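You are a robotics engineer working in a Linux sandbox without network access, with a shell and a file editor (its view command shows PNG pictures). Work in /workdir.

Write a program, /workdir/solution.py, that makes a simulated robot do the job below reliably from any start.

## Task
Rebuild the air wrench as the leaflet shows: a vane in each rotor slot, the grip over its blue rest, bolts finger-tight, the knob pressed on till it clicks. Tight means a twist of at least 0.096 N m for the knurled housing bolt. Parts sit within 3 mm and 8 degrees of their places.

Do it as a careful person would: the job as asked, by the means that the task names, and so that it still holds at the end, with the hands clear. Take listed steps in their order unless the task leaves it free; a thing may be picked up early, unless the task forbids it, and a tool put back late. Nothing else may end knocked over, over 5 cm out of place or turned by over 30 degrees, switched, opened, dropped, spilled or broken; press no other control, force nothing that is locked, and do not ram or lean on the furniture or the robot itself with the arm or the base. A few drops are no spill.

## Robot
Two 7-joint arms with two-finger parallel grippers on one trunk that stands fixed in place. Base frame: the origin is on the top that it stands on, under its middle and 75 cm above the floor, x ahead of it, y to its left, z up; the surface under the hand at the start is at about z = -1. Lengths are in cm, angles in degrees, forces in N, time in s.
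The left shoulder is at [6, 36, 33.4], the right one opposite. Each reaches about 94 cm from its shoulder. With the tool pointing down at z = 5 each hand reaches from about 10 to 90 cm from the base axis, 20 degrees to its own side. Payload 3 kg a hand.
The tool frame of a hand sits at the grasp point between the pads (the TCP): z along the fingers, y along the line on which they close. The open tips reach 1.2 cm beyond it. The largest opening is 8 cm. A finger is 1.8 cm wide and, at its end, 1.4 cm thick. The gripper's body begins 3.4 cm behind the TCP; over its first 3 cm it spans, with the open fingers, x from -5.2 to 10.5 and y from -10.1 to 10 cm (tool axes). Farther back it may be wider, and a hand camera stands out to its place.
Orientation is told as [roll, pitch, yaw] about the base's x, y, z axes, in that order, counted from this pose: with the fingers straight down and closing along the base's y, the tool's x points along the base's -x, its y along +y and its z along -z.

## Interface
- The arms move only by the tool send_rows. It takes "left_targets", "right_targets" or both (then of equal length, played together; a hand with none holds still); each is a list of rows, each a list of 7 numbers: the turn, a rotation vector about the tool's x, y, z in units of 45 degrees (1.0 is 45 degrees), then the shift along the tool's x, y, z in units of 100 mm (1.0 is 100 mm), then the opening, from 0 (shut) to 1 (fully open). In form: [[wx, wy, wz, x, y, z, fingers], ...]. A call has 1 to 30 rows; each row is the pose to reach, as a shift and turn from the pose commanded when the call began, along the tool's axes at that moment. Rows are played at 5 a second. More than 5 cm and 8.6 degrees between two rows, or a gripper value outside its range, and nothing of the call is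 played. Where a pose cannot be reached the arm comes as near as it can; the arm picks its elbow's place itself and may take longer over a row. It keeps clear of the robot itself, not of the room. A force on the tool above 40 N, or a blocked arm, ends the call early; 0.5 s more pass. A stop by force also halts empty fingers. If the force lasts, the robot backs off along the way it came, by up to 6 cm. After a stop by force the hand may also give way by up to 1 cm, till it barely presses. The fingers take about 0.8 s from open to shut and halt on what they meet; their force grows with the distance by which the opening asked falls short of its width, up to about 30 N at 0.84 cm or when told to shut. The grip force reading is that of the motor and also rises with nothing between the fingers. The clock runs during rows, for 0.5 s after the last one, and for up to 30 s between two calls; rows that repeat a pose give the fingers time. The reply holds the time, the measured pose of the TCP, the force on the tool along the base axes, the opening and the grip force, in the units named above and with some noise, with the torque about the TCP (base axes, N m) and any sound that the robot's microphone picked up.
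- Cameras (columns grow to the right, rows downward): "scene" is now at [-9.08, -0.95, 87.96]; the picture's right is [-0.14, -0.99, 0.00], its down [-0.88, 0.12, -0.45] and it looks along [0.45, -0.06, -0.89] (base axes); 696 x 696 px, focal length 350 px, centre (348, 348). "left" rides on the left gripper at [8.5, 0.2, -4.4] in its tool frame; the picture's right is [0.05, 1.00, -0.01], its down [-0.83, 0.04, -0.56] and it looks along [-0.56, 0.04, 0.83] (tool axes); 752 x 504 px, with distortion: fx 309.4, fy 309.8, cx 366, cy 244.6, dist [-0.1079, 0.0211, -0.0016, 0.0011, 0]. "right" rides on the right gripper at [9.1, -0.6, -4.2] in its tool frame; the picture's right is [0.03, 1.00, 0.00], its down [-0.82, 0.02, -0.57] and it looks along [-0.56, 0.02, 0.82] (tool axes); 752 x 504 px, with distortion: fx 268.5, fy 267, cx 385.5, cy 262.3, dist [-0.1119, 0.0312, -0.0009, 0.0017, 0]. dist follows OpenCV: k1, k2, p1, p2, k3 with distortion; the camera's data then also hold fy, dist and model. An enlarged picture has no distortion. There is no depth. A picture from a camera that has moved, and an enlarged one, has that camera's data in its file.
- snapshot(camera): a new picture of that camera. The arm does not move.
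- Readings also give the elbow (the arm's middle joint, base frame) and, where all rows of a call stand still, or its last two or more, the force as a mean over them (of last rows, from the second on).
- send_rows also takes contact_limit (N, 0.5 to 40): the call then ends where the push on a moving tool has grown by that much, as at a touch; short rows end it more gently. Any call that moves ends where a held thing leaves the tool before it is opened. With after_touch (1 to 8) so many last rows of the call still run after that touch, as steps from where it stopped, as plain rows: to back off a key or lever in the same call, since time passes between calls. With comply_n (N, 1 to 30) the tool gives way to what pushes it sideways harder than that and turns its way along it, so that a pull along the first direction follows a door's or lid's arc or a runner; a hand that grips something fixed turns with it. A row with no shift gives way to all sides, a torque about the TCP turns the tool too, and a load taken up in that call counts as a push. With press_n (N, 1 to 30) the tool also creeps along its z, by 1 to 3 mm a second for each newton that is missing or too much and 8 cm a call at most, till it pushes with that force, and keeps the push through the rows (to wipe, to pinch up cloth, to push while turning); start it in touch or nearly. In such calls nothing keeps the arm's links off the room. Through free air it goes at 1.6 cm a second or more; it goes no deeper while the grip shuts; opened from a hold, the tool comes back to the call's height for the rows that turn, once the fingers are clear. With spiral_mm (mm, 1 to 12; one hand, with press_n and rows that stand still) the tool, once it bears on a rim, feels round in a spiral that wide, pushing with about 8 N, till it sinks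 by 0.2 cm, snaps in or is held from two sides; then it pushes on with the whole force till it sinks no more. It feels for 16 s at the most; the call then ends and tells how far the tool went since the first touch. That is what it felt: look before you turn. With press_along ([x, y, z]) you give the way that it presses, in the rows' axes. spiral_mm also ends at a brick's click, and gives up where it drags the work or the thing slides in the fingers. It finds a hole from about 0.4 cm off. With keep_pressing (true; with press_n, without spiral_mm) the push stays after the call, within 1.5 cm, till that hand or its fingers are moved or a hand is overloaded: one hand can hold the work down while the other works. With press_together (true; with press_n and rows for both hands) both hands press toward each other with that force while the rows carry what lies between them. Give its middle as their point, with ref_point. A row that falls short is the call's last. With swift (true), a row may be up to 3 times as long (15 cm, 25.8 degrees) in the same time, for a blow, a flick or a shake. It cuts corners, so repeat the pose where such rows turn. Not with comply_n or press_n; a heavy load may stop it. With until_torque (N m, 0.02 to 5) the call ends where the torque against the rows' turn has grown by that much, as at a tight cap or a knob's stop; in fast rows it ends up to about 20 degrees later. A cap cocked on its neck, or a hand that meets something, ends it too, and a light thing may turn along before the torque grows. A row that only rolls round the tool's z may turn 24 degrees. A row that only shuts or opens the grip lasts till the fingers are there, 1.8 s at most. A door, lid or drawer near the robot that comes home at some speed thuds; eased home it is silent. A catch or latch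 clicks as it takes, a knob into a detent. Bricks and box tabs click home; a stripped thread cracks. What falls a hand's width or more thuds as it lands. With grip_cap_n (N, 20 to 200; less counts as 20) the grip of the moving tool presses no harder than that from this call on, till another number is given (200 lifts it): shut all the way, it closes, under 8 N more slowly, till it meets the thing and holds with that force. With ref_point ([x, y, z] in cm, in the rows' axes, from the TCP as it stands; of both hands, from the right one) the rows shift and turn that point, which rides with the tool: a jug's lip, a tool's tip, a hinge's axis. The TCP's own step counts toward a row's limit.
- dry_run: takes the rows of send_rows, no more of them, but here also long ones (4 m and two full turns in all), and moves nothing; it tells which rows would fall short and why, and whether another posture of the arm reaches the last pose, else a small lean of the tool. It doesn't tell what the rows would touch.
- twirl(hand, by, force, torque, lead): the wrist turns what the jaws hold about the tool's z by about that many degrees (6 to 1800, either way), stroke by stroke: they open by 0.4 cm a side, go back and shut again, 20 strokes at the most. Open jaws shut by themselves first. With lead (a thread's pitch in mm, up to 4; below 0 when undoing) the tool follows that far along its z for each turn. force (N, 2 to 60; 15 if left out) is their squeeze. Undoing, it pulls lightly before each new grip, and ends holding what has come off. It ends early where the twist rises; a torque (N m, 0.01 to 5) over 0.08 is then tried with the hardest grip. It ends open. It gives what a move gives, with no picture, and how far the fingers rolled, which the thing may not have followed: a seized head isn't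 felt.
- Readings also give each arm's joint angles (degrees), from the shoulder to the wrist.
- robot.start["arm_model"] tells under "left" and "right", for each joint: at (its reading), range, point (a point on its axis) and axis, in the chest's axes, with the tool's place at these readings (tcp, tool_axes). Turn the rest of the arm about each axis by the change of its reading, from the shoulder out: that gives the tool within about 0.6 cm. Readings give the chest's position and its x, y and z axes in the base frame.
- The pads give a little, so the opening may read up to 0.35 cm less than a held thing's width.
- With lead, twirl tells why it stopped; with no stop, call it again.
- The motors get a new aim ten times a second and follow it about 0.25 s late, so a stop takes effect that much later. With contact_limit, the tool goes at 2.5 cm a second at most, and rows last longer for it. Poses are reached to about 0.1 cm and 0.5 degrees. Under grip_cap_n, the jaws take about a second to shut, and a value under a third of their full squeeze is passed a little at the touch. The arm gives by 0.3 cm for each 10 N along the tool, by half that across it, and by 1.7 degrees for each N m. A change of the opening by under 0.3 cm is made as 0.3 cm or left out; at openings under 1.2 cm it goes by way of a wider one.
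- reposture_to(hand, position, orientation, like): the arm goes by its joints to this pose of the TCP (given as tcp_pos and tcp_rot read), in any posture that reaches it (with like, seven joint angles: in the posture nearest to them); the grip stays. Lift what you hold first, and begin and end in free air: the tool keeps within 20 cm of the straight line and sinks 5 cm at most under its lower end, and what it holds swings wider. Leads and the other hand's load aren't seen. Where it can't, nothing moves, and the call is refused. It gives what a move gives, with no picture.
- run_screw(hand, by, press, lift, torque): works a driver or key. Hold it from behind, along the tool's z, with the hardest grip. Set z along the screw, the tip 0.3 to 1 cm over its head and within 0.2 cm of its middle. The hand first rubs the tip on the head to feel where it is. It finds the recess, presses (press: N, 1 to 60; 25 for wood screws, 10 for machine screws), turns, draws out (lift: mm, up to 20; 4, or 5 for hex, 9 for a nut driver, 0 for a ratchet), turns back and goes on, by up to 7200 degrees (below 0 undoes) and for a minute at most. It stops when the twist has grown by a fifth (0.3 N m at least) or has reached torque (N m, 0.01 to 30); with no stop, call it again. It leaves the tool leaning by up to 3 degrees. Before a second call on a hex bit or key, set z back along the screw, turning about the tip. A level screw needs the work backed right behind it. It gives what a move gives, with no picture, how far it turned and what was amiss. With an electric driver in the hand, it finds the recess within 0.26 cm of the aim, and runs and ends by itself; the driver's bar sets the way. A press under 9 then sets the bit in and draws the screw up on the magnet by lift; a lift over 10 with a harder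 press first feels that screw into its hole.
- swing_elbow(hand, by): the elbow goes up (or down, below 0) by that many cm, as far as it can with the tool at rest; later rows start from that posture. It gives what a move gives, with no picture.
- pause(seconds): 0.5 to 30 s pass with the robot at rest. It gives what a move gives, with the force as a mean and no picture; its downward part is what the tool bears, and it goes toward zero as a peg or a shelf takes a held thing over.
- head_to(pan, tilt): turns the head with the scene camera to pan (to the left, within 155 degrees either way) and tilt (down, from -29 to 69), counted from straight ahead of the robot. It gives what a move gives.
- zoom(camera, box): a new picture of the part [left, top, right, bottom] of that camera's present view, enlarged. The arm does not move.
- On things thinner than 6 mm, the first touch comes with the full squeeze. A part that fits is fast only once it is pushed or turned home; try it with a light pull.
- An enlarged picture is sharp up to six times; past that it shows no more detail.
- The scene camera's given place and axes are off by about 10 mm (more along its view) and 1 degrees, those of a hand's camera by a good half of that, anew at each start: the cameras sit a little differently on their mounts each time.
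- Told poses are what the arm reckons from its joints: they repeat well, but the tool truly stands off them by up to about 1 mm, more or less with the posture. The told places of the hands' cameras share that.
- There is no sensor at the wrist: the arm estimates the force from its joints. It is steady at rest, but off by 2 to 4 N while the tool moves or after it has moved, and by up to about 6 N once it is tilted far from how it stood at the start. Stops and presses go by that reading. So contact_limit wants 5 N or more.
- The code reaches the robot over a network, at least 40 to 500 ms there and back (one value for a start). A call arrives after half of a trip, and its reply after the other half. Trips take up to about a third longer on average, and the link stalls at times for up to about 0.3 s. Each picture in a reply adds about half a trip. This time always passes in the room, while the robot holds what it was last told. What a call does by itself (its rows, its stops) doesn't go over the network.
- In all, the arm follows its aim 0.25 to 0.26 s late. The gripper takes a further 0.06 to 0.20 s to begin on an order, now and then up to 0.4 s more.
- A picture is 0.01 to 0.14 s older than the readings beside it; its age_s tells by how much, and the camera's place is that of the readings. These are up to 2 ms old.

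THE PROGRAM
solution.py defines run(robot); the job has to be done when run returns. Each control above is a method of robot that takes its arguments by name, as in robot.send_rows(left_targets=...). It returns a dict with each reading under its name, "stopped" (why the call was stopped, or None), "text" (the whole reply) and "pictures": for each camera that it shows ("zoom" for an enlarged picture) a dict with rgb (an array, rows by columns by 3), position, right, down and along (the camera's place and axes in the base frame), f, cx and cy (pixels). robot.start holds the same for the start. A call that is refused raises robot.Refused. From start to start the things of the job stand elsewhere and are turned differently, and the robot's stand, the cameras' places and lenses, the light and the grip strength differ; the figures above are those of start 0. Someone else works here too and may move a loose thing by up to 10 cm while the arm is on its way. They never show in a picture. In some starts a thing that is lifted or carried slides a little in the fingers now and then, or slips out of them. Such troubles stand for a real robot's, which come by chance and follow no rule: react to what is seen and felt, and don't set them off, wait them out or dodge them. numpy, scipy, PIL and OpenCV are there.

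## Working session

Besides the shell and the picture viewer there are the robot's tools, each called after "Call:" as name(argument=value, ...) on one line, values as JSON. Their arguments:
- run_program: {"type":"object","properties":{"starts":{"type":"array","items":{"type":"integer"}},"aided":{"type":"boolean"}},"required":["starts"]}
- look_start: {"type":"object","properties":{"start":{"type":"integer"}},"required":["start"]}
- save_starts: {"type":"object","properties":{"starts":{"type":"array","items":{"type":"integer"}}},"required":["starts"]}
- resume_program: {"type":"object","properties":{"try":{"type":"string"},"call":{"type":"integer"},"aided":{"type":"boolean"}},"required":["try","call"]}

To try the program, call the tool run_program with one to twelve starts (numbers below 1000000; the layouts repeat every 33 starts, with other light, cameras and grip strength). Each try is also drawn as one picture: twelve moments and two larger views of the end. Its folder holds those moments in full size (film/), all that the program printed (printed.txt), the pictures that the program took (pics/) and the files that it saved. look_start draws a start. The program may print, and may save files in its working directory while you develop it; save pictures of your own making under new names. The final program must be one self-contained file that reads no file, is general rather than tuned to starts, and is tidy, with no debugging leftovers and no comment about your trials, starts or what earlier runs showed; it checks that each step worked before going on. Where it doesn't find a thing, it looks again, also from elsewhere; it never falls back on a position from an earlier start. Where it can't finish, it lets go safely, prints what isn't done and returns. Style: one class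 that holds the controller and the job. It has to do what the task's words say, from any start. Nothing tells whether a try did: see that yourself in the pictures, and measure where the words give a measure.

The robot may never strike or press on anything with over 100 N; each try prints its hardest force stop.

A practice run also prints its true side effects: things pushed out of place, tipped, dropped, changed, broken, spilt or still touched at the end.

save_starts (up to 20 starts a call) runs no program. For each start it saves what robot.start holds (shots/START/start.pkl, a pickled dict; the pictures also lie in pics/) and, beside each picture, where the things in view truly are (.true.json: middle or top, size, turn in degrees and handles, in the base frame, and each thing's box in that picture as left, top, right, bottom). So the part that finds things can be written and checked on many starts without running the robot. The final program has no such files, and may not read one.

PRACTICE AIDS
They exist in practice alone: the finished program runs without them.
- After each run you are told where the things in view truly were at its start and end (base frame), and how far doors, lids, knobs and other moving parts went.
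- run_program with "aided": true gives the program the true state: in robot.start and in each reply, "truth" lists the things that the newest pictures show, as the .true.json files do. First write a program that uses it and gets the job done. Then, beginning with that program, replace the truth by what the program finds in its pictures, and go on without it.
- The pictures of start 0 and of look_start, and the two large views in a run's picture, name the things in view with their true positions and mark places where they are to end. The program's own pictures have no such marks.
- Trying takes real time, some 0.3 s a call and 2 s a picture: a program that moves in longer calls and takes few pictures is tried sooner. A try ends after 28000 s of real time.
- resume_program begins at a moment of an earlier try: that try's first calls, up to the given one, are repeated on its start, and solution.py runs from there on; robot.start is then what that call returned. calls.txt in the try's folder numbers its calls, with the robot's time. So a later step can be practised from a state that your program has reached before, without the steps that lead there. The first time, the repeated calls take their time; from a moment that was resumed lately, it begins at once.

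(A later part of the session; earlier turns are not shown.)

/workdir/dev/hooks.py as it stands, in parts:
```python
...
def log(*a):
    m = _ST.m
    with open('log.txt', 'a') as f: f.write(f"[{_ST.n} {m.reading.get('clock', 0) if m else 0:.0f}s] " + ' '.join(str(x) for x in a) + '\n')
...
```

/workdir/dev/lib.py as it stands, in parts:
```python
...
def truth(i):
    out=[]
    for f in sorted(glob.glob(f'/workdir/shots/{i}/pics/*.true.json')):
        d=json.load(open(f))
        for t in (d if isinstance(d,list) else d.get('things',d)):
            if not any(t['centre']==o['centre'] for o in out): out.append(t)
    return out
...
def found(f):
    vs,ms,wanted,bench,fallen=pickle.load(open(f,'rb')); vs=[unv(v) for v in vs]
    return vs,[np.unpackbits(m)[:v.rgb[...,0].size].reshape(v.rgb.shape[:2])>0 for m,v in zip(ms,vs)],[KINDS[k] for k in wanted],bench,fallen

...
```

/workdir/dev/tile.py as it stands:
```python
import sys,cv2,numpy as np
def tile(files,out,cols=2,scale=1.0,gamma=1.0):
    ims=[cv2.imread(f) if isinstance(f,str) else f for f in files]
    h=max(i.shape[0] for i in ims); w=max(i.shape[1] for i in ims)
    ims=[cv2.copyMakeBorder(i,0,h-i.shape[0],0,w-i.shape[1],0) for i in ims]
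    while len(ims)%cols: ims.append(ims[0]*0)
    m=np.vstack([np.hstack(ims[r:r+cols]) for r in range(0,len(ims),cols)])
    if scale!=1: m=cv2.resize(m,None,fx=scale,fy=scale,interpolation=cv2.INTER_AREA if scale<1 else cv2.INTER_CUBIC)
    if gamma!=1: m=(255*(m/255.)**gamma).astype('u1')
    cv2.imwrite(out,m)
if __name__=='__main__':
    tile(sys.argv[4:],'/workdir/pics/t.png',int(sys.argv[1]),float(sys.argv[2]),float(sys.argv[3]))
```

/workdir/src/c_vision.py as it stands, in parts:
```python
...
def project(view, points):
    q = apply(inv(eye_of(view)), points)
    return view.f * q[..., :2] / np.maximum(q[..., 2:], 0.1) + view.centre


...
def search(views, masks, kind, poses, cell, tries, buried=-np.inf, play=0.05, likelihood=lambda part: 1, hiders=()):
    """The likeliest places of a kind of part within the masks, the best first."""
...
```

Call:
run_program(starts=[59,22,2,17,12,0,11,3,15,23,7,18])

```text
start 59: the program ran to its end; ended at 300 s after 157 calls; force stops 0; side effects: none; picture: runs/052_start59/film.png
truly, at the start (base frame, cm): motor bearing middle [23.7, 2.8, 0.2], turned -23.0 degrees; dowel pin middle [27.0, -45.9, 3.1], turned -88.0 degrees; brass front plate middle [41.5, -0.7, 0.2], turned -109.0 degrees; slotted rotor middle [33.3, -36.2, 1.8], turned 124.0 degrees; dark motor cylinder middle [37.6, 10.8, 2.0], turned -131.0 degrees; rotor vane middle [25.0, -10.6, 2.5], turned 2.0 degrees; rotor vane middle [25.1, -14.1, 2.5], turned 2.0 degrees; rotor vane middle [25.2, -17.6, 2.5], turned 2.0 degrees; rotor vane middle [25.3, -21.1, 2.5], turned 2.0 degrees; rotor vane middle [25.4, -24.6, 2.5], turned 2.0 degrees; rotor vane middle [25.5, -28.1, 2.5], turned 2.0 degrees; silver rear plate middle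 [45.5, -19.6, 0.6], turned 22.0 degrees; teal wrench housing middle [40.8, -46.4, 3.1], turned -91.0 degrees; black back cover middle [49.0, -57.8, 1.1], turned 96.0 degrees; knurled housing bolt middle [27.3, -49.9, 4.7], turned -88.0 degrees; knurled housing bolt middle [27.4, -53.9, 4.7], turned -88.0 degrees
truly, at the end (base frame, cm): motor bearing middle [23.7, 2.8, 0.2], turned -23.0 degrees; dowel pin middle [27.0, -45.9, 3.1], turned -88.0 degrees; brass front plate middle [41.5, -0.7, 0.2], turned -109.0 degrees; slotted rotor middle [33.3, -36.2, 1.8], turned 124.0 degrees; dark motor cylinder middle [37.6, 10.8, 2.0], turned -131.0 degrees; rotor vane middle [25.0, -10.6, 2.5], turned 2.0 degrees; rotor vane middle [25.1, -14.1, 2.5], turned 2.0 degrees; rotor vane middle [25.2, -17.6, 2.5], turned 2.0 degrees; rotor vane middle [25.3, -21.1, 2.5], turned 2.0 degrees; rotor vane middle [25.4, -24.6, 2.5], turned 2.0 degrees; rotor vane middle [25.5, -28.1, 2.5], turned 2.0 degrees; silver rear plate middle [45.5, -19.6, 0.6], turned 22.0 degrees; motor bearing middle [8.4, 14.0, 0.2], turned 110.0 degrees; teal wrench housing middle [40.8, -46.4, 3.1], turned -91.0 degrees; black back cover middle [49.0, -57.8, 1.1], turned 96.0 degrees; knurled housing bolt middle [27.3, -49.9, 4.7], turned -88.0 degrees

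start 22: the program ran to its end; ended at 325 s after 193 calls; force stops 0; side effects: none; picture: runs/052_start22/film.png
truly, at the start (base frame, cm): motor bearing middle [23.2, 36.0, 0.2], turned -35.0 degrees; brass front plate middle [49.5, 25.1, 0.2], turned -125.0 degrees; slotted rotor middle [33.8, 18.9, 4.7], turned -142.0 degrees; dark motor cylinder middle [17.7, 7.9, 2.0], turned -119.0 degrees; rotor vane middle [26.8, 26.9, 2.6], turned -5.0 degrees; rotor vane middle [26.5, 23.4, 2.6], turned -5.0 degrees; rotor vane middle [26.2, 19.9, 2.6], turned -5.0 degrees; rotor vane middle [25.8, 16.4, 2.6], turned -5.0 degrees; rotor vane middle [25.5, 12.9, 2.6], turned -5.0 degrees; rotor vane middle [25.1, 7.4, 2.6], turned 9.0 degrees; silver rear plate middle [40.0, 57.0, 0.6], turned -75.0 degrees; motor bearing middle [37.9, 25.1, 0.2], turned 40.0 degrees; teal wrench housing middle [34.1, -15.2, 2.6], turned -79.0 degrees; black back cover middle [5.1, -15.9, 1.1], turned 123.0 degrees; knurled housing bolt middle [24.4, -12.4, 4.7], turned -95.0 degrees; knurled housing bolt middle [24.0, -16.4, 4.7], turned -95.0 degrees
truly, at the end (base frame, cm): motor bearing middle [23.2, 36.0, 0.2], turned -35.0 degrees; brass front plate middle [49.5, 25.1, 0.2], turned -125.0 degrees; slotted rotor middle [33.8, 18.9, 4.7], turned -142.0 degrees; dark motor cylinder middle [17.7, 7.9, 2.0], turned -119.0 degrees; rotor vane middle [26.8, 26.9, 2.6], turned -5.0 degrees; rotor vane middle [26.5, 23.4, 2.6], turned -5.0 degrees; rotor vane middle [26.2, 19.9, 2.6], turned -5.0 degrees; rotor vane middle [25.8, 16.4, 2.6], turned -5.0 degrees; rotor vane middle [25.5, 12.9, 2.6], turned -5.0 degrees; rotor vane middle [25.1, 7.4, 2.6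], turned 9.0 degrees; silver rear plate middle [40.0, 57.0, 0.6], turned -75.0 degrees; motor bearing middle [37.9, 25.1, 0.2], turned 40.0 degrees; teal wrench housing middle [34.1, -15.2, 2.6], turned -79.0 degrees; black back cover middle [5.1, -15.9, 1.1], turned 123.0 degrees; knurled housing bolt middle [24.4, -12.4, 4.7], turned -95.0 degrees; knurled housing bolt middle [24.0, -16.4, 4.7], turned -95.0 degrees

start 2: the program ran to its end; ended at 224 s after 133 calls; force stops 0; side effects: none; picture: runs/052_start2/film.png
truly, at the start (base frame, cm): motor bearing middle [40.2, 21.3, -0.3], turned 28.0 degrees; brass front plate middle [45.7, -4.0, -0.3], turned 62.0 degrees; dark motor cylinder middle [47.7, 14.7, 1.5], turned 158.0 degrees; silver rear plate middle [32.1, 29.1, 0.1], turned -164.0 degrees; motor bearing middle [31.9, 6.3, -0.3], turned -123.0 degrees; teal wrench housing middle [36.0, -35.9, 2.6], turned -101.0 degrees; black back cover middle [46.8, -36.3, 0.6], turned 158.0 degrees; knurled housing bolt middle [28.2, -38.7, 4.2], turned -86.0 degrees; knurled housing bolt middle [28.5, -42.7, 4.2], turned -86.0 degrees; knurled housing bolt middle [28.8, -46.7, 4.2], turned -86.0 degrees; red power knob middle [13.5, 12.9, 0.1], turned 110.0 degrees; leaflet middle [64.0, -5.4, 13.5], turned -86.0 degrees
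truly, at the end (base frame, cm): motor bearing middle [40.2, 21.3, -0.3], turned 28.0 degrees; dowel pin middle [27.8, -34.7, 2.6], turned -86.0 degrees; brass front plate middle [45.7, -4.0, -0.3], turned 62.0 degrees; slotted rotor middle [19.7, -43.2, 3.4], turned 113.0 degrees; dark motor cylinder middle [47.7, 14.7, 1.5], turned 158.0 degrees; rotor vane middle [24.1, 0.4, 2.1], turned 4.0 degrees; rotor vane middle [24.3, -3.1, 2.1], turned 4.0 degrees; rotor vane middle [24.6, -6.6, 2.1], turned 4.0 degrees; rotor vane middle [24.9, -10.0, 2.1], turned 4.0 degrees; rotor vane middle [25.2, -13.5, 2.1], turned 4.0 degrees; rotor vane middle [25.4, -17.0, 2.1], turned 4.0 degrees; motor bearing middle [31.9, 6.3, -0.3], turned -123.0 degrees; teal wrench housing middle [36.0, -35.9, 2.6], turned -101.0 degrees; black back cover middle [46.8, -36.3, 0.6], turned 158.0 degrees; knurled housing bolt middle [28.2, -38.7, 4.2], turned -86.0 degrees; knurled housing bolt middle [28.5, -42.7, 4.2], turned -86.0 degrees

start 17: the program ran to its end; ended at 265 s after 168 calls; force stops 0; side effects: none; picture: runs/052_start17/film.png
truly, at the start (base frame, cm): motor bearing middle [43.0, 6.0, -0.5], turned -92.0 degrees; brass front plate middle [29.3, 46.4, -0.5], turned 32.0 degrees; slotted rotor middle [52.9, -21.0, 3.1], turned -33.0 degrees; dark motor cylinder middle [42.4, 32.5, 1.3], turned 98.0 degrees; silver rear plate middle [15.2, 4.8, -0.1], turned -40.0 degrees; motor bearing middle [27.7, 10.6, -0.5], turned 70.0 degrees; teal wrench housing middle [29.9, -39.0, 1.9], turned 83.0 degrees; black back cover middle [49.7, -32.6, 0.4], turned 108.0 degrees; knurled housing bolt middle [23.2, -22.6, 4.0], turned -94.0 degrees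; knurled housing bolt middle [23.0, -26.6, 4.0], turned -94.0 degrees; knurled housing bolt middle [22.7, -30.6, 4.0], turned -94.0 degrees; red power knob middle [16.6, 33.9, -0.1], turned -84.0 degrees; leaflet middle [59.1, 9.3, 12.2], turned -85.0 degrees
truly, at the end (base frame, cm): motor bearing middle [43.0, 6.0, -0.5], turned -92.0 degrees; brass front plate middle [29.3, 46.4, -0.5], turned 32.0 degrees; slotted rotor middle [52.9, -21.0, 3.1], turned -33.0 degrees; dark motor cylinder middle [42.4, 32.5, 1.3], turned 98.0 degrees; silver rear plate middle [15.2, 4.8, -0.1], turned -40.0 degrees; motor bearing middle [27.7, 10.6, -0.5], turned 70.0 degrees; teal wrench housing middle [29.9, -39.0, 1.9], turned 83.0 degrees; black back cover middle [49.7, -32.6, 0.4], turned 108.0 degrees; knurled housing bolt middle [23.2, -22.6, 4.0], turned -94.0 degrees; knurled housing bolt middle [23.0, -26.6, 4.0], turned -94.0 degrees; red power knob middle [16.6, 33.9, -0.1], turned -84.0 degrees; leaflet middle [59.1, 9.3, 12.2], turned -85.0 degrees

start 12: the program ran to its end; ended at 254 s after 147 calls; force stops 0; side effects: none; picture: runs/052_start12/film.png
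truly, at the start (base frame, cm): motor bearing middle [43.5, 26.5, -0.2], turned 65.0 degrees; brass front plate middle [15.5, 18.9, -0.2], turned -81.0 degrees; slotted rotor middle [47.6, 8.7, 3.5], turned -80.0 degrees; dark motor cylinder middle [38.2, 21.0, 1.6], turned -154.0 degrees; silver rear plate middle [59.1, -25.3, 0.2], turned 70.0 degrees; motor bearing middle [30.3, 20.4, -0.2], turned 156.0 degrees; teal wrench housing middle [37.2, -18.7, 2.7], turned -73.0 degrees; black back cover middle [34.8, 38.2, 0.7], turned 34.0 degrees; knurled housing bolt middle [23.7, -22.1, 4.3], turned -96.0 degrees; knurled housing bolt middle [23.3, -26.1, 4.3], turned -96.0 degrees; knurled housing bolt middle [22.9, -30.1, 4.3], turned -96.0 degrees; red power knob middle [44.3, 30.7, 0.2], turned -103.0 degrees; leaflet middle [66.3, 8.2, 13.0], turned -97.0 degrees
truly, at the end (base frame, cm): motor bearing middle [43.5, 26.5, -0.2], turned 65.0 degrees; dowel pin middle [24.0, -18.1, 2.7], turned -96.0 degrees; brass front plate middle [15.5, 18.9, -0.2], turned -81.0 degrees; slotted rotor middle [47.6, 8.7, 3.5], turned -80.0 degrees; dark motor cylinder middle [38.2, 21.0, 1.6], turned -154.0 degrees; rotor vane middle [26.7, 17.1, 2.1], turned -6.0 degrees; rotor vane middle [26.3, 13.6, 2.1], turned -6.0 degrees; rotor vane middle [25.9, 10.2, 2.1], turned -6.0 degrees; rotor vane middle [25.6, 6.7, 2.1], turned -6.0 degrees; rotor vane middle [25.2, 3.2, 2.1], turned -6.0 degrees; rotor vane middle [24.7, -2.4, 2.1], turned -14.0 degrees; silver rear plate middle [59.1, -25.3, 0.2], turned 70.0 degrees; motor bearing middle [30.3, 20.4, -0.2], turned 156.0 degrees; teal wrench housing middle [37.2, -18.7, 2.7], turned -73.0 degrees; black back cover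 middle [34.8, 38.2, 0.7], turned 34.0 degrees; knurled housing bolt middle [23.7, -22.1, 4.3], turned -96.0 degrees

start 0: the program ran to its end; ended at 209 s after 101 calls; force stops 0; side effects: none; picture: runs/052_start0/film.png
truly, at the start (base frame, cm): motor bearing middle [46.7, -7.4, -0.6], turned 27.0 degrees; brass front plate middle [11.9, 19.6, -0.6], turned 41.0 degrees; slotted rotor middle [16.6, -8.5, 3.1], turned -165.0 degrees; dark motor cylinder middle [33.9, 19.8, 1.2], turned 50.0 degrees; silver rear plate middle [44.1, -22.0, -0.2], turned -133.0 degrees; motor bearing middle [12.1, 3.9, -0.6], turned -154.0 degrees; teal wrench housing middle [46.3, -42.9, 1.8], turned 119.0 degrees; black back cover middle [29.1, 29.2, 0.3], turned -3.0 degrees; knurled housing bolt middle [25.1, -32.1, 3.9], turned -91.0 degrees; knurled housing bolt middle [25.1, -36.1, 3.9], turned -91.0 degrees; knurled housing bolt middle [25.0, -40.1, 3.9], turned -91.0 degrees; red power knob middle [46.8, 14.2, -0.2], turned 126.0 degrees; leaflet middle [64.3, -6.3, 11.9], turned -84.0 degrees
truly, at the end (base frame, cm): motor bearing middle [46.7, -7.4, -0.6], turned 27.0 degrees; brass front plate middle [11.9, 19.6, -0.6], turned 41.0 degrees; slotted rotor middle [16.6, -8.5, 3.1], turned -165.0 degrees; rotor vane middle [24.6, 7.2, 1.8], turned -1.0 degrees; rotor vane middle [24.6, 3.7, 1.8], turned -1.0 degrees; rotor vane middle [24.5, 0.3, 1.8], turned -1.0 degrees; rotor vane middle [24.5, -3.2, 1.8], turned -1.0 degrees; silver rear plate middle [44.1, -22.0, -0.2], turned -133.0 degrees; motor bearing middle [12.1, 3.9, -0.6], turned -154.0 degrees; teal wrench housing middle [46.3, -42.9, 1.8], turned 119.0 degrees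; knurled housing bolt middle [25.1, -32.1, 3.9], turned -91.0 degrees; knurled housing bolt middle [25.1, -36.1, 3.9], turned -91.0 degrees; red power knob middle [46.8, 14.2, -0.2], turned 126.0 degrees

start 11: the program ran to its end; ended at 308 s after 155 calls; force stops 0; side effects: none; picture: runs/052_start11/film.png
truly, at the start (base frame, cm): motor bearing middle [32.6, 33.7, -0.1], turned -116.0 degrees; brass front plate middle [38.2, 23.0, -0.1], turned -178.0 degrees; slotted rotor middle [29.4, -14.9, 3.5], turned 7.0 degrees; dark motor cylinder middle [48.0, 20.8, 1.7], turned 113.0 degrees; silver rear plate middle [55.9, -25.2, 0.3], turned 114.0 degrees; motor bearing middle [44.4, 35.7, -0.1], turned 109.0 degrees; teal wrench housing middle [40.4, -31.2, 2.2], turned 88.0 degrees; black back cover middle [25.6, 42.6, 0.8], turned 51.0 degrees; knurled housing bolt middle [23.8, -20.4, 4.4], turned -93.0 degrees; knurled housing bolt middle [23.6, -24.4, 4.4], turned -93.0 degrees; knurled housing bolt middle [23.4, -28.4, 4.4], turned -93.0 degrees; red power knob middle [29.8, 24.0, 0.3], turned 95.0 degrees; leaflet middle [65.6, 9.8, 12.8], turned -94.0 degrees
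truly, at the end (base frame, cm): motor bearing middle [32.6, 33.7, -0.1], turned -116.0 degrees; brass front plate middle [38.2, 23.0, -0.1], turned -178.0 degrees; slotted rotor middle [29.4, -14.9, 3.5], turned 7.0 degrees; dark motor cylinder middle [48.0, 20.8, 1.7], turned 113.0 degrees; silver rear plate middle [55.9, -25.2, 0.3], turned 114.0 degrees; motor bearing middle [44.4, 35.7, -0.1], turned 109.0 degrees; teal wrench housing middle [40.4, -31.2, 2.2], turned 88.0 degrees; black back cover middle [25.6, 42.6, 0.8], turned 51.0 degrees; knurled housing bolt middle [23.8, -20.4, 4.4], turned -93.0 degrees; knurled housing bolt middle [23.6, -24.4, 4.4], turned -93.0 degrees; knurled housing bolt middle [23.4, -28.4, 4.4], turned -93.0 degrees; red power knob middle [29.8, 24.0, 0.3], turned 95.0 degrees

start 3: the program ran to its end; ended at 266 s after 149 calls; force stops 0; side effects: none; picture: runs/052_start3/film.png
truly, at the start (base frame, cm): motor bearing middle [29.0, 23.2, -0.4], turned -46.0 degrees; brass front plate middle [28.6, 36.6, -0.4], turned 57.0 degrees; slotted rotor middle [27.6, -1.1, 3.3], turned -30.0 degrees; dark motor cylinder middle [41.3, 24.5, 1.4], turned 147.0 degrees; silver rear plate middle [46.2, -14.3, 0.0], turned 74.0 degrees; motor bearing middle [10.2, 15.5, -0.4], turned -30.0 degrees; teal wrench housing middle [31.7, -24.3, 2.0], turned 93.0 degrees; black back cover middle [44.7, 8.9, 0.5], turned 72.0 degrees; knurled housing bolt middle [22.2, -17.4, 4.1], turned -93.0 degrees; knurled housing bolt middle [22.0, -21.4, 4.1], turned -93.0 degrees; knurled housing bolt middle [21.8, -25.4, 4.1], turned -93.0 degrees; red power knob middle [42.1, 53.9, 0.0], turned -165.0 degrees; leaflet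 middle [61.9, 16.2, 12.1], turned -88.0 degrees
truly, at the end (base frame, cm): motor bearing middle [29.0, 23.2, -0.4], turned -46.0 degrees; brass front plate middle [28.6, 36.6, -0.4], turned 57.0 degrees; slotted rotor middle [27.6, -1.1, 3.3], turned -30.0 degrees; dark motor cylinder middle [41.3, 24.5, 1.4], turned 147.0 degrees; silver rear plate middle [46.2, -14.3, 0.0], turned 74.0 degrees; motor bearing middle [10.2, 15.5, -0.4], turned -30.0 degrees; teal wrench housing middle [31.7, -24.3, 2.0], turned 93.0 degrees; black back cover middle [44.7, 8.9, 0.5], turned 72.0 degrees; knurled housing bolt middle [22.2, -17.4, 4.1], turned -93.0 degrees; knurled housing bolt middle [22.0, -21.4, 4.1], turned -93.0 degrees; knurled housing bolt middle [21.8, -25.4, 4.1], turned -93.0 degrees; red power knob middle [42.1, 53.9, 0.0], turned -165.0 degrees; leaflet middle [61.9, 16.2, 12.1], turned -88.0 degrees

start 15: the program ran to its end; ended at 251 s after 136 calls; force stops 0; side effects: none; picture: runs/052_start15/film.png
truly, at the start (base frame, cm): motor bearing middle [26.3, 18.1, -0.5], turned -1.0 degrees; brass front plate middle [30.8, 26.1, -0.5], turned -51.0 degrees; slotted rotor middle [33.5, -22.2, 1.1], turned -111.0 degrees; dark motor cylinder middle [45.3, 4.0, 1.3], turned -100.0 degrees; silver rear plate middle [6.9, 12.4, -0.1], turned -28.0 degrees; motor bearing middle [23.6, 30.4, -0.5], turned 135.0 degrees; teal wrench housing middle [39.3, -20.8, 2.4], turned -75.0 degrees; black back cover middle [45.6, -16.2, 0.4], turned -112.0 degrees; knurled housing bolt middle [26.2, -23.2, 4.0], turned -86.0 degrees; knurled housing bolt middle [26.5, -27.2, 4.0], turned -86.0 degrees; knurled housing bolt middle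 [26.8, -31.1, 4.0], turned -86.0 degrees; red power knob middle [46.4, 15.5, -0.1], turned 133.0 degrees; leaflet middle [63.1, 9.1, 13.0], turned -84.0 degrees
truly, at the end (base frame, cm): motor bearing middle [26.3, 18.1, -0.5], turned -1.0 degrees; dowel pin middle [25.7, -19.1, 2.4], turned -86.0 degrees; brass front plate middle [30.8, 26.1, -0.5], turned -51.0 degrees; slotted rotor middle [33.5, -22.2, 1.1], turned -111.0 degrees; dark motor cylinder middle [45.3, 4.0, 1.3], turned -100.0 degrees; rotor vane middle [22.1, 16.0, 1.9], turned 4.0 degrees; rotor vane middle [22.4, 12.5, 1.9], turned 4.0 degrees; rotor vane middle [22.6, 9.0, 1.9], turned 4.0 degrees; rotor vane middle [22.9, 5.5, 1.9], turned 4.0 degrees; rotor vane middle [23.2, 2.0, 1.9], turned 4.0 degrees; rotor vane middle [23.7, -3.7, 1.9], turned 19.0 degrees; silver rear plate middle [6.9, 12.4, -0.1], turned -28.0 degrees; motor bearing middle [23.6, 30.4, -0.5], turned 135.0 degrees; teal wrench housing middle [39.3, -20.8, 2.4], turned -75.0 degrees; black back cover middle [45.6, -16.2, 0.4], turned -112.0 degrees; knurled housing bolt middle [26.2, -23.2, 4.0], turned -86.0 degrees

start 23: the program ran to its end; ended at 356 s after 154 calls; force stops 0; side effects: none; picture: runs/052_start23/film.png
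truly, at the start (base frame, cm): motor bearing middle [9.0, 16.8, -0.3], turned 172.0 degrees; brass front plate middle [43.1, 35.2, -0.3], turned 15.0 degrees; slotted rotor middle [37.0, 20.1, 4.2], turned -153.0 degrees; dark motor cylinder middle [48.6, 48.2, 1.5], turned 68.0 degrees; silver rear plate middle [27.6, 45.6, 0.1], turned 163.0 degrees; motor bearing middle [36.4, 32.6, -0.3], turned 166.0 degrees; teal wrench housing middle [35.4, -5.7, 2.6], turned -85.0 degrees; black back cover middle [51.0, -19.0, 0.6], turned 146.0 degrees; knurled housing bolt middle [22.6, -8.1, 4.2], turned -93.0 degrees; knurled housing bolt middle [22.3, -12.1, 4.2], turned -93.0 degrees; knurled housing bolt middle [22.1, -16.1, 4.2], turned -93.0 degrees; red power knob middle [13.8, 25.8, 0.1], turned -41.0 degrees; leaflet middle [60.4, 12.4, 12.1], turned -93.0 degrees
truly, at the end (base frame, cm): motor bearing middle [9.0, 16.8, -0.3], turned 172.0 degrees; brass front plate middle [43.1, 35.2, -0.3], turned 15.0 degrees; slotted rotor middle [37.0, 20.1, 4.2], turned -153.0 degrees; dark motor cylinder middle [48.6, 48.2, 1.5], turned 68.0 degrees; silver rear plate middle [27.6, 45.6, 0.1], turned 163.0 degrees; motor bearing middle [36.4, 32.6, -0.3], turned 166.0 degrees; teal wrench housing middle [35.4, -5.7, 2.6], turned -85.0 degrees; black back cover middle [51.0, -19.0, 0.6], turned 146.0 degrees; knurled housing bolt middle [22.6, -8.1, 4.2], turned -93.0 degrees; knurled housing bolt middle [22.3, -12.1, 4.2], turned -93.0 degrees; knurled housing bolt middle [22.1, -16.1, 4.2], turned -93.0 degrees; red power knob middle [13.8, 25.8, 0.1], turned -41.0 degrees

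start 7: the program ran to its end; ended at 352 s after 161 calls; force stops 0; side effects: none; picture: runs/052_start7/film.png
truly, at the start (base frame, cm): motor bearing middle [45.0, 12.1, -0.2], turned -85.0 degrees; brass front plate middle [36.5, 18.1, -0.2], turned 70.0 degrees; slotted rotor middle [29.8, -13.5, 1.4], turned 6.0 degrees; dark motor cylinder middle [32.4, 8.1, 1.6], turned -28.0 degrees; rotor vane middle [26.4, -11.7, 2.2], turned 6.0 degrees; silver rear plate middle [26.3, 16.4, 0.2], turned 22.0 degrees; motor bearing middle [13.7, 24.8, -0.2], turned 126.0 degrees; teal wrench housing middle [39.9, -41.3, 2.2], turned -100.0 degrees; black back cover middle [55.8, -30.4, 0.7], turned 68.0 degrees; knurled housing bolt middle [29.6, -33.4, 4.3], turned -84.0 degrees; knurled housing bolt middle [30.1, -37.2, 4.3], turned -84.0 degrees; knurled housing bolt middle [30.6, -41.0, 4.3], turned -84.0 degrees; red power knob middle [28.5, -3.1, 0.2], turned -135.0 degrees; leaflet middle [66.7, -0.2, 13.0], turned -86.0 degrees
truly, at the end (base frame, cm): motor bearing middle [45.0, 12.1, -0.2], turned -85.0 degrees; brass front plate middle [36.5, 18.1, -0.2], turned 70.0 degrees; slotted rotor middle [29.8, -13.5, 1.4], turned 6.0 degrees; dark motor cylinder middle [32.4, 8.1, 1.6], turned -28.0 degrees; rotor vane middle [26.4, -11.7, 2.2], turned 6.0 degrees; silver rear plate middle [26.3, 16.4, 0.2], turned 22.0 degrees; motor bearing middle [13.7, 24.8, -0.2], turned 126.0 degrees; teal wrench housing middle [39.9, -41.3, 2.2], turned -100.0 degrees; black back cover middle [55.8, -30.4, 0.7], turned 68.0 degrees; knurled housing bolt middle [29.6, -33.4, 4.3], turned -84.0 degrees; knurled housing bolt middle [30.1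, -37.2, 4.3], turned -84.0 degrees; red power knob middle [28.5, -3.1, 0.2], turned -135.0 degrees

start 18: the program did not end by itself; ended at 222 s after 127 calls; force stops 0; side effects: none; picture: runs/052_start18/film.png
truly, at the start (base frame, cm): motor bearing middle [20.8, 25.6, 0.0], turned -46.0 degrees; brass front plate middle [41.0, 16.8, 0.0], turned -103.0 degrees; slotted rotor middle [37.2, -10.0, 1.6], turned -60.0 degrees; dark motor cylinder middle [44.2, 28.3, 1.8], turned -62.0 degrees; silver rear plate middle [47.1, 6.6, 0.4], turned 11.0 degrees; motor bearing middle [39.8, 42.9, 0.0], turned 17.0 degrees; teal wrench housing middle [38.4, -21.9, 2.9], turned -92.0 degrees; black back cover middle [61.7, -22.7, 0.9], turned 147.0 degrees; knurled housing bolt middle [26.3, -23.1, 4.5], turned -91.0 degrees; knurled housing bolt middle [26.3, -27.1, 4.5], turned -91.0 degrees; knurled housing bolt middle [26.2, -31.1, 4.5], turned -91.0 degrees; red power knob middle [31.1, 0.4, 0.4], turned -17.0 degrees; leaflet middle [65.1, 6.4, 13.0], turned -97.0 degrees
truly, at the end (base frame, cm): motor bearing middle [20.8, 25.6, 0.0], turned -46.0 degrees; brass front plate middle [41.0, 16.8, 0.0], turned -103.0 degrees; slotted rotor middle [37.2, -10.0, 1.6], turned -60.0 degrees; dark motor cylinder middle [44.2, 28.3, 1.8], turned -62.0 degrees; silver rear plate middle [47.1, 6.6, 0.4], turned 11.0 degrees; motor bearing middle [39.8, 42.9, 0.0], turned 17.0 degrees; teal wrench housing middle [38.4, -21.9, 2.9], turned -92.0 degrees; black back cover middle [61.7, -22.7, 0.9], turned 147.0 degrees; knurled housing bolt middle [26.3, -23.1, 4.5], turned -91.0 degrees; knurled housing bolt middle [26.3, -27.1,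 4.5], turned -91.0 degrees; knurled housing bolt middle [26.2, -31.1, 4.5], turned -91.0 degrees; red power knob middle [31.1, 0.4, 0.4], turned -17.0 degrees
```

```bash
cd /workdir/dev; dmesg 2>/dev/null | tail -4 | cut -c1-220; free -m; python3 - <<'E'
import re,glob
for d in sorted(glob.glob('/workdir/runs/052_*')):
    out=[]
    for l in open(d+'/log.txt'):
        if 'find_parts' in l:
            out.append('|'+' '.join(a+b[1:] for a,b in re.findall(r'(\w\w\w)\([^)]*\)(\d\.\d\d)',l) if ' None ' in l and float(b)<0.55) if ' None ' in l else '|'+l.split()[3]+l.split()[4][0]+str(l.count('(')))
        elif 'find_stray' in l: out.append('stray-'+l.split()[3][:3]+re.search(r'\)(\d\.\d\d)',l).group(1) if ')' in l else 'stray-none')
        elif 'TROUBLE' in l or 'MISSING' in l: out.append(l.split('] ',1)[1][:40].split('leaflet')[0])
    print(d[-8:],' '.join(out))
E
```

```text
               total        used        free      shared  buff/cache   available
Mem:            3984         370        3553          13         290        3614
Swap:              0           0           0
2_start0 |cov.45 bea.50 bea.49 kno.54 | |4b4 |6r6 MISSING [] 
_start11 |kno.46 | |4b4 |6r6 |kno.46 stray-cov0.22 stray-cov0.31 stray-cov0.15 MISSING ['cover'] 
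_start12 |kno.52 | |4b3 |6r6 |kno.50 |1b1 MISSING [] 
_start15 |cov.49 rot.41 | |4b4 |6r6 |cov.48 kno.53 rot.41 stray-rot0.43 MISSING [] 
_start17 TROUBLE LookupError('the nose was not fo |cov.41 bea.53 kno.47 rot.45 | |4b4 |6r6 |cov.41 bea.53 kno.42 rot.42 stray-cov0.45 MISSING [] 
_start18 |kno.41 rot.42 | |4b4 |6r6 |kno.37 rot.43
2_start2 |cov.48 kno.37 rot.51 | |4b4 |6r6 |cov.48 kno.41 rot.53 stray-kno0.41 MISSING [] 
_start22 |cov.41 bea.52 kno.43 |rac.48 |4b4 |6r5 |cov.42 bea.53 kno.43 |1r1 stray-rot0.10 stray-cov0.39 stray-rot0.16 MISSING ['rotor'] 
_start23 |cov.43 bea.53 kno.39 |rac.54 |4b4 |6r6 |cov.41 bea.52 kno.42 stray-rot0.13 stray-rot0.17 stray-rot0.13 MISSING ['rotor'] 
2_start3 |cov.37 fro.50 bea.54 bea.45 | |4b4 |6r5 |cov.40 fro.49 bea.44 |1r1 stray-cov0.46 MISSING [] 
_start59 |cov.41 bea.54 rot.39 | |4b3 |6r6 |cov.41 bea.54 rot.39 |1b1 stray-rot0.11 stray-cov0.48 stray-rot0.35 MISSING [] 
2_start7 |cov.49 kno.41 rot.40 | |4b4 |6r6 |cov.50 kno.43 rot.39 stray-rot0.30 stray-rot0.12 stray-rot0.22 MISSING ['rotor'] 
```

```bash
cd /workdir/dev; export OMP_NUM_THREADS=1; tail -3 ../runs/052_start18/log.txt | cut -c1-200; cat ../runs/052_start18/printed.txt | tail -3; grep -h "find_stray\|NOTE" ../runs/052_start{11,7}/log.txt | cut -c1-120; cat > t52.py <<'E'
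from lib import *
def ov(s,k=0):
    R=(glob.glob(f'/workdir/runs/052_start{s}') or glob.glob(f'/workdir/runs/051_start{s}'))[0]
    return found(sorted(glob.glob(R+'/f*.pkl'))[k])
if __name__=='__main__':
    rows=[]
    for group in ([(11,'cover'),(3,'cover'),(17,'cover'),(22,'cover'),(59,'cover'),(0,'cover')],[(22,'rotor'),(23,'rotor'),(7,'rotor'),(15,'rotor'),(59,'rotor'),(17,'rotor')],[(2,'knob'),(18,'knob'),(23,'knob'),(7,'knob'),(17,'knob'),(17,'nose')]):
        ims=[]
        for s,name in group:
            vs,ms,*_=ov(s); v=vs[0]
            c=[t['centre'] for t in truth(s) if t['name'].endswith(name)] or [(35,-2,5)]
            im=v.rgb[...,::-1].copy(); cs,_=cv2.findContours(ms[0].astype('u1'),cv2.RETR_LIST,cv2.CHAIN_APPROX_NONE); cv2.drawContours(im,cs,-1,(0,255,0),1)
            r=90 if name=='knob' else 200
            ims.append(cv2.resize(cv2.getRectSubPix(im,(r,r),tuple(project(v,np.array(c[0])))),(280,280),interpolation=cv2.INTER_CUBIC))
        rows.append(np.hstack(ims))
    cv2.imwrite('/workdir/pics/t.png',np.vstack(rows))
E
python3 t52.py
```

```text
[88 167s] find_parts 4 block bol(26.2,-22.9,-0.3|y-0.3 l2.3)0.54 bol(26.1,-27.0,-0.3|y-0.4 l2.1)0.38 bol(26.0,-31.0,-0.3|y-0.2 l2.5)0.33 pin(26.3,-18.9,-0.3|y-0.9 l1.5)0.48
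[102 191s] find_parts 6 rack van(25.6,-1.3,0.2|y-1.9 l0.0)0.53 van(25.7,2.2,0.2|y177.8 l0.6)0.50 van(25.6,18.3,0.2|y-2.8 l0.9)0.49 van(25.8,5.7,0.2|y-2.0 l0.2)0.48 van(25.9,12.7,0.2|y-1.9 l0.6)0.48 va
[127 222s] find_parts 9 None hou(38.2,-28.1,-0.5|y-92.2 l0.7)0.74 cov(61.9,-22.8,-0.3|y26.8 l0.4)0.61 cyl(44.1,28.4,-0.4|y-61.9 l0.2)0.81 fro(40.9,16.9,-0.3|y-102.5 l0.0)0.77 rea(47.0,6.6,-0.3|y11.9 l
[127 195s] NOTE scan [ 21 -42] ['cover']
[138 230s] find_stray cover (19.0,-34.2,2.8|y18.0 l140.0)0.22 23s
[138 230s] NOTE scan [21 42] ['cover']
[148 275s] find_stray cover (25.3,42.2,-0.5|y50.6 l0.1)0.31 20s
[148 275s] NOTE scan [ 10 -52] ['cover']
[155 308s] find_stray cover (9.5,-62.2,3.2|y84.5 l60.3)0.15 18s
[122 186s] NOTE scan [ 30. -13.   1.] ['rotor']
[133 228s] find_stray rotor (29.3,-8.9,1.4|y-73.1 l90.6)0.30 65s
[133 228s] NOTE scan [ 21 -42] ['rotor']
[147 291s] find_stray rotor (31.4,-38.2,1.5|y37.0 l90.5)0.12 41s
[147 291s] NOTE scan [21 42] ['rotor']
[161 352s] find_stray rotor (12.2,31.3,5.1|y30.9 l133.4)0.22 36s
```

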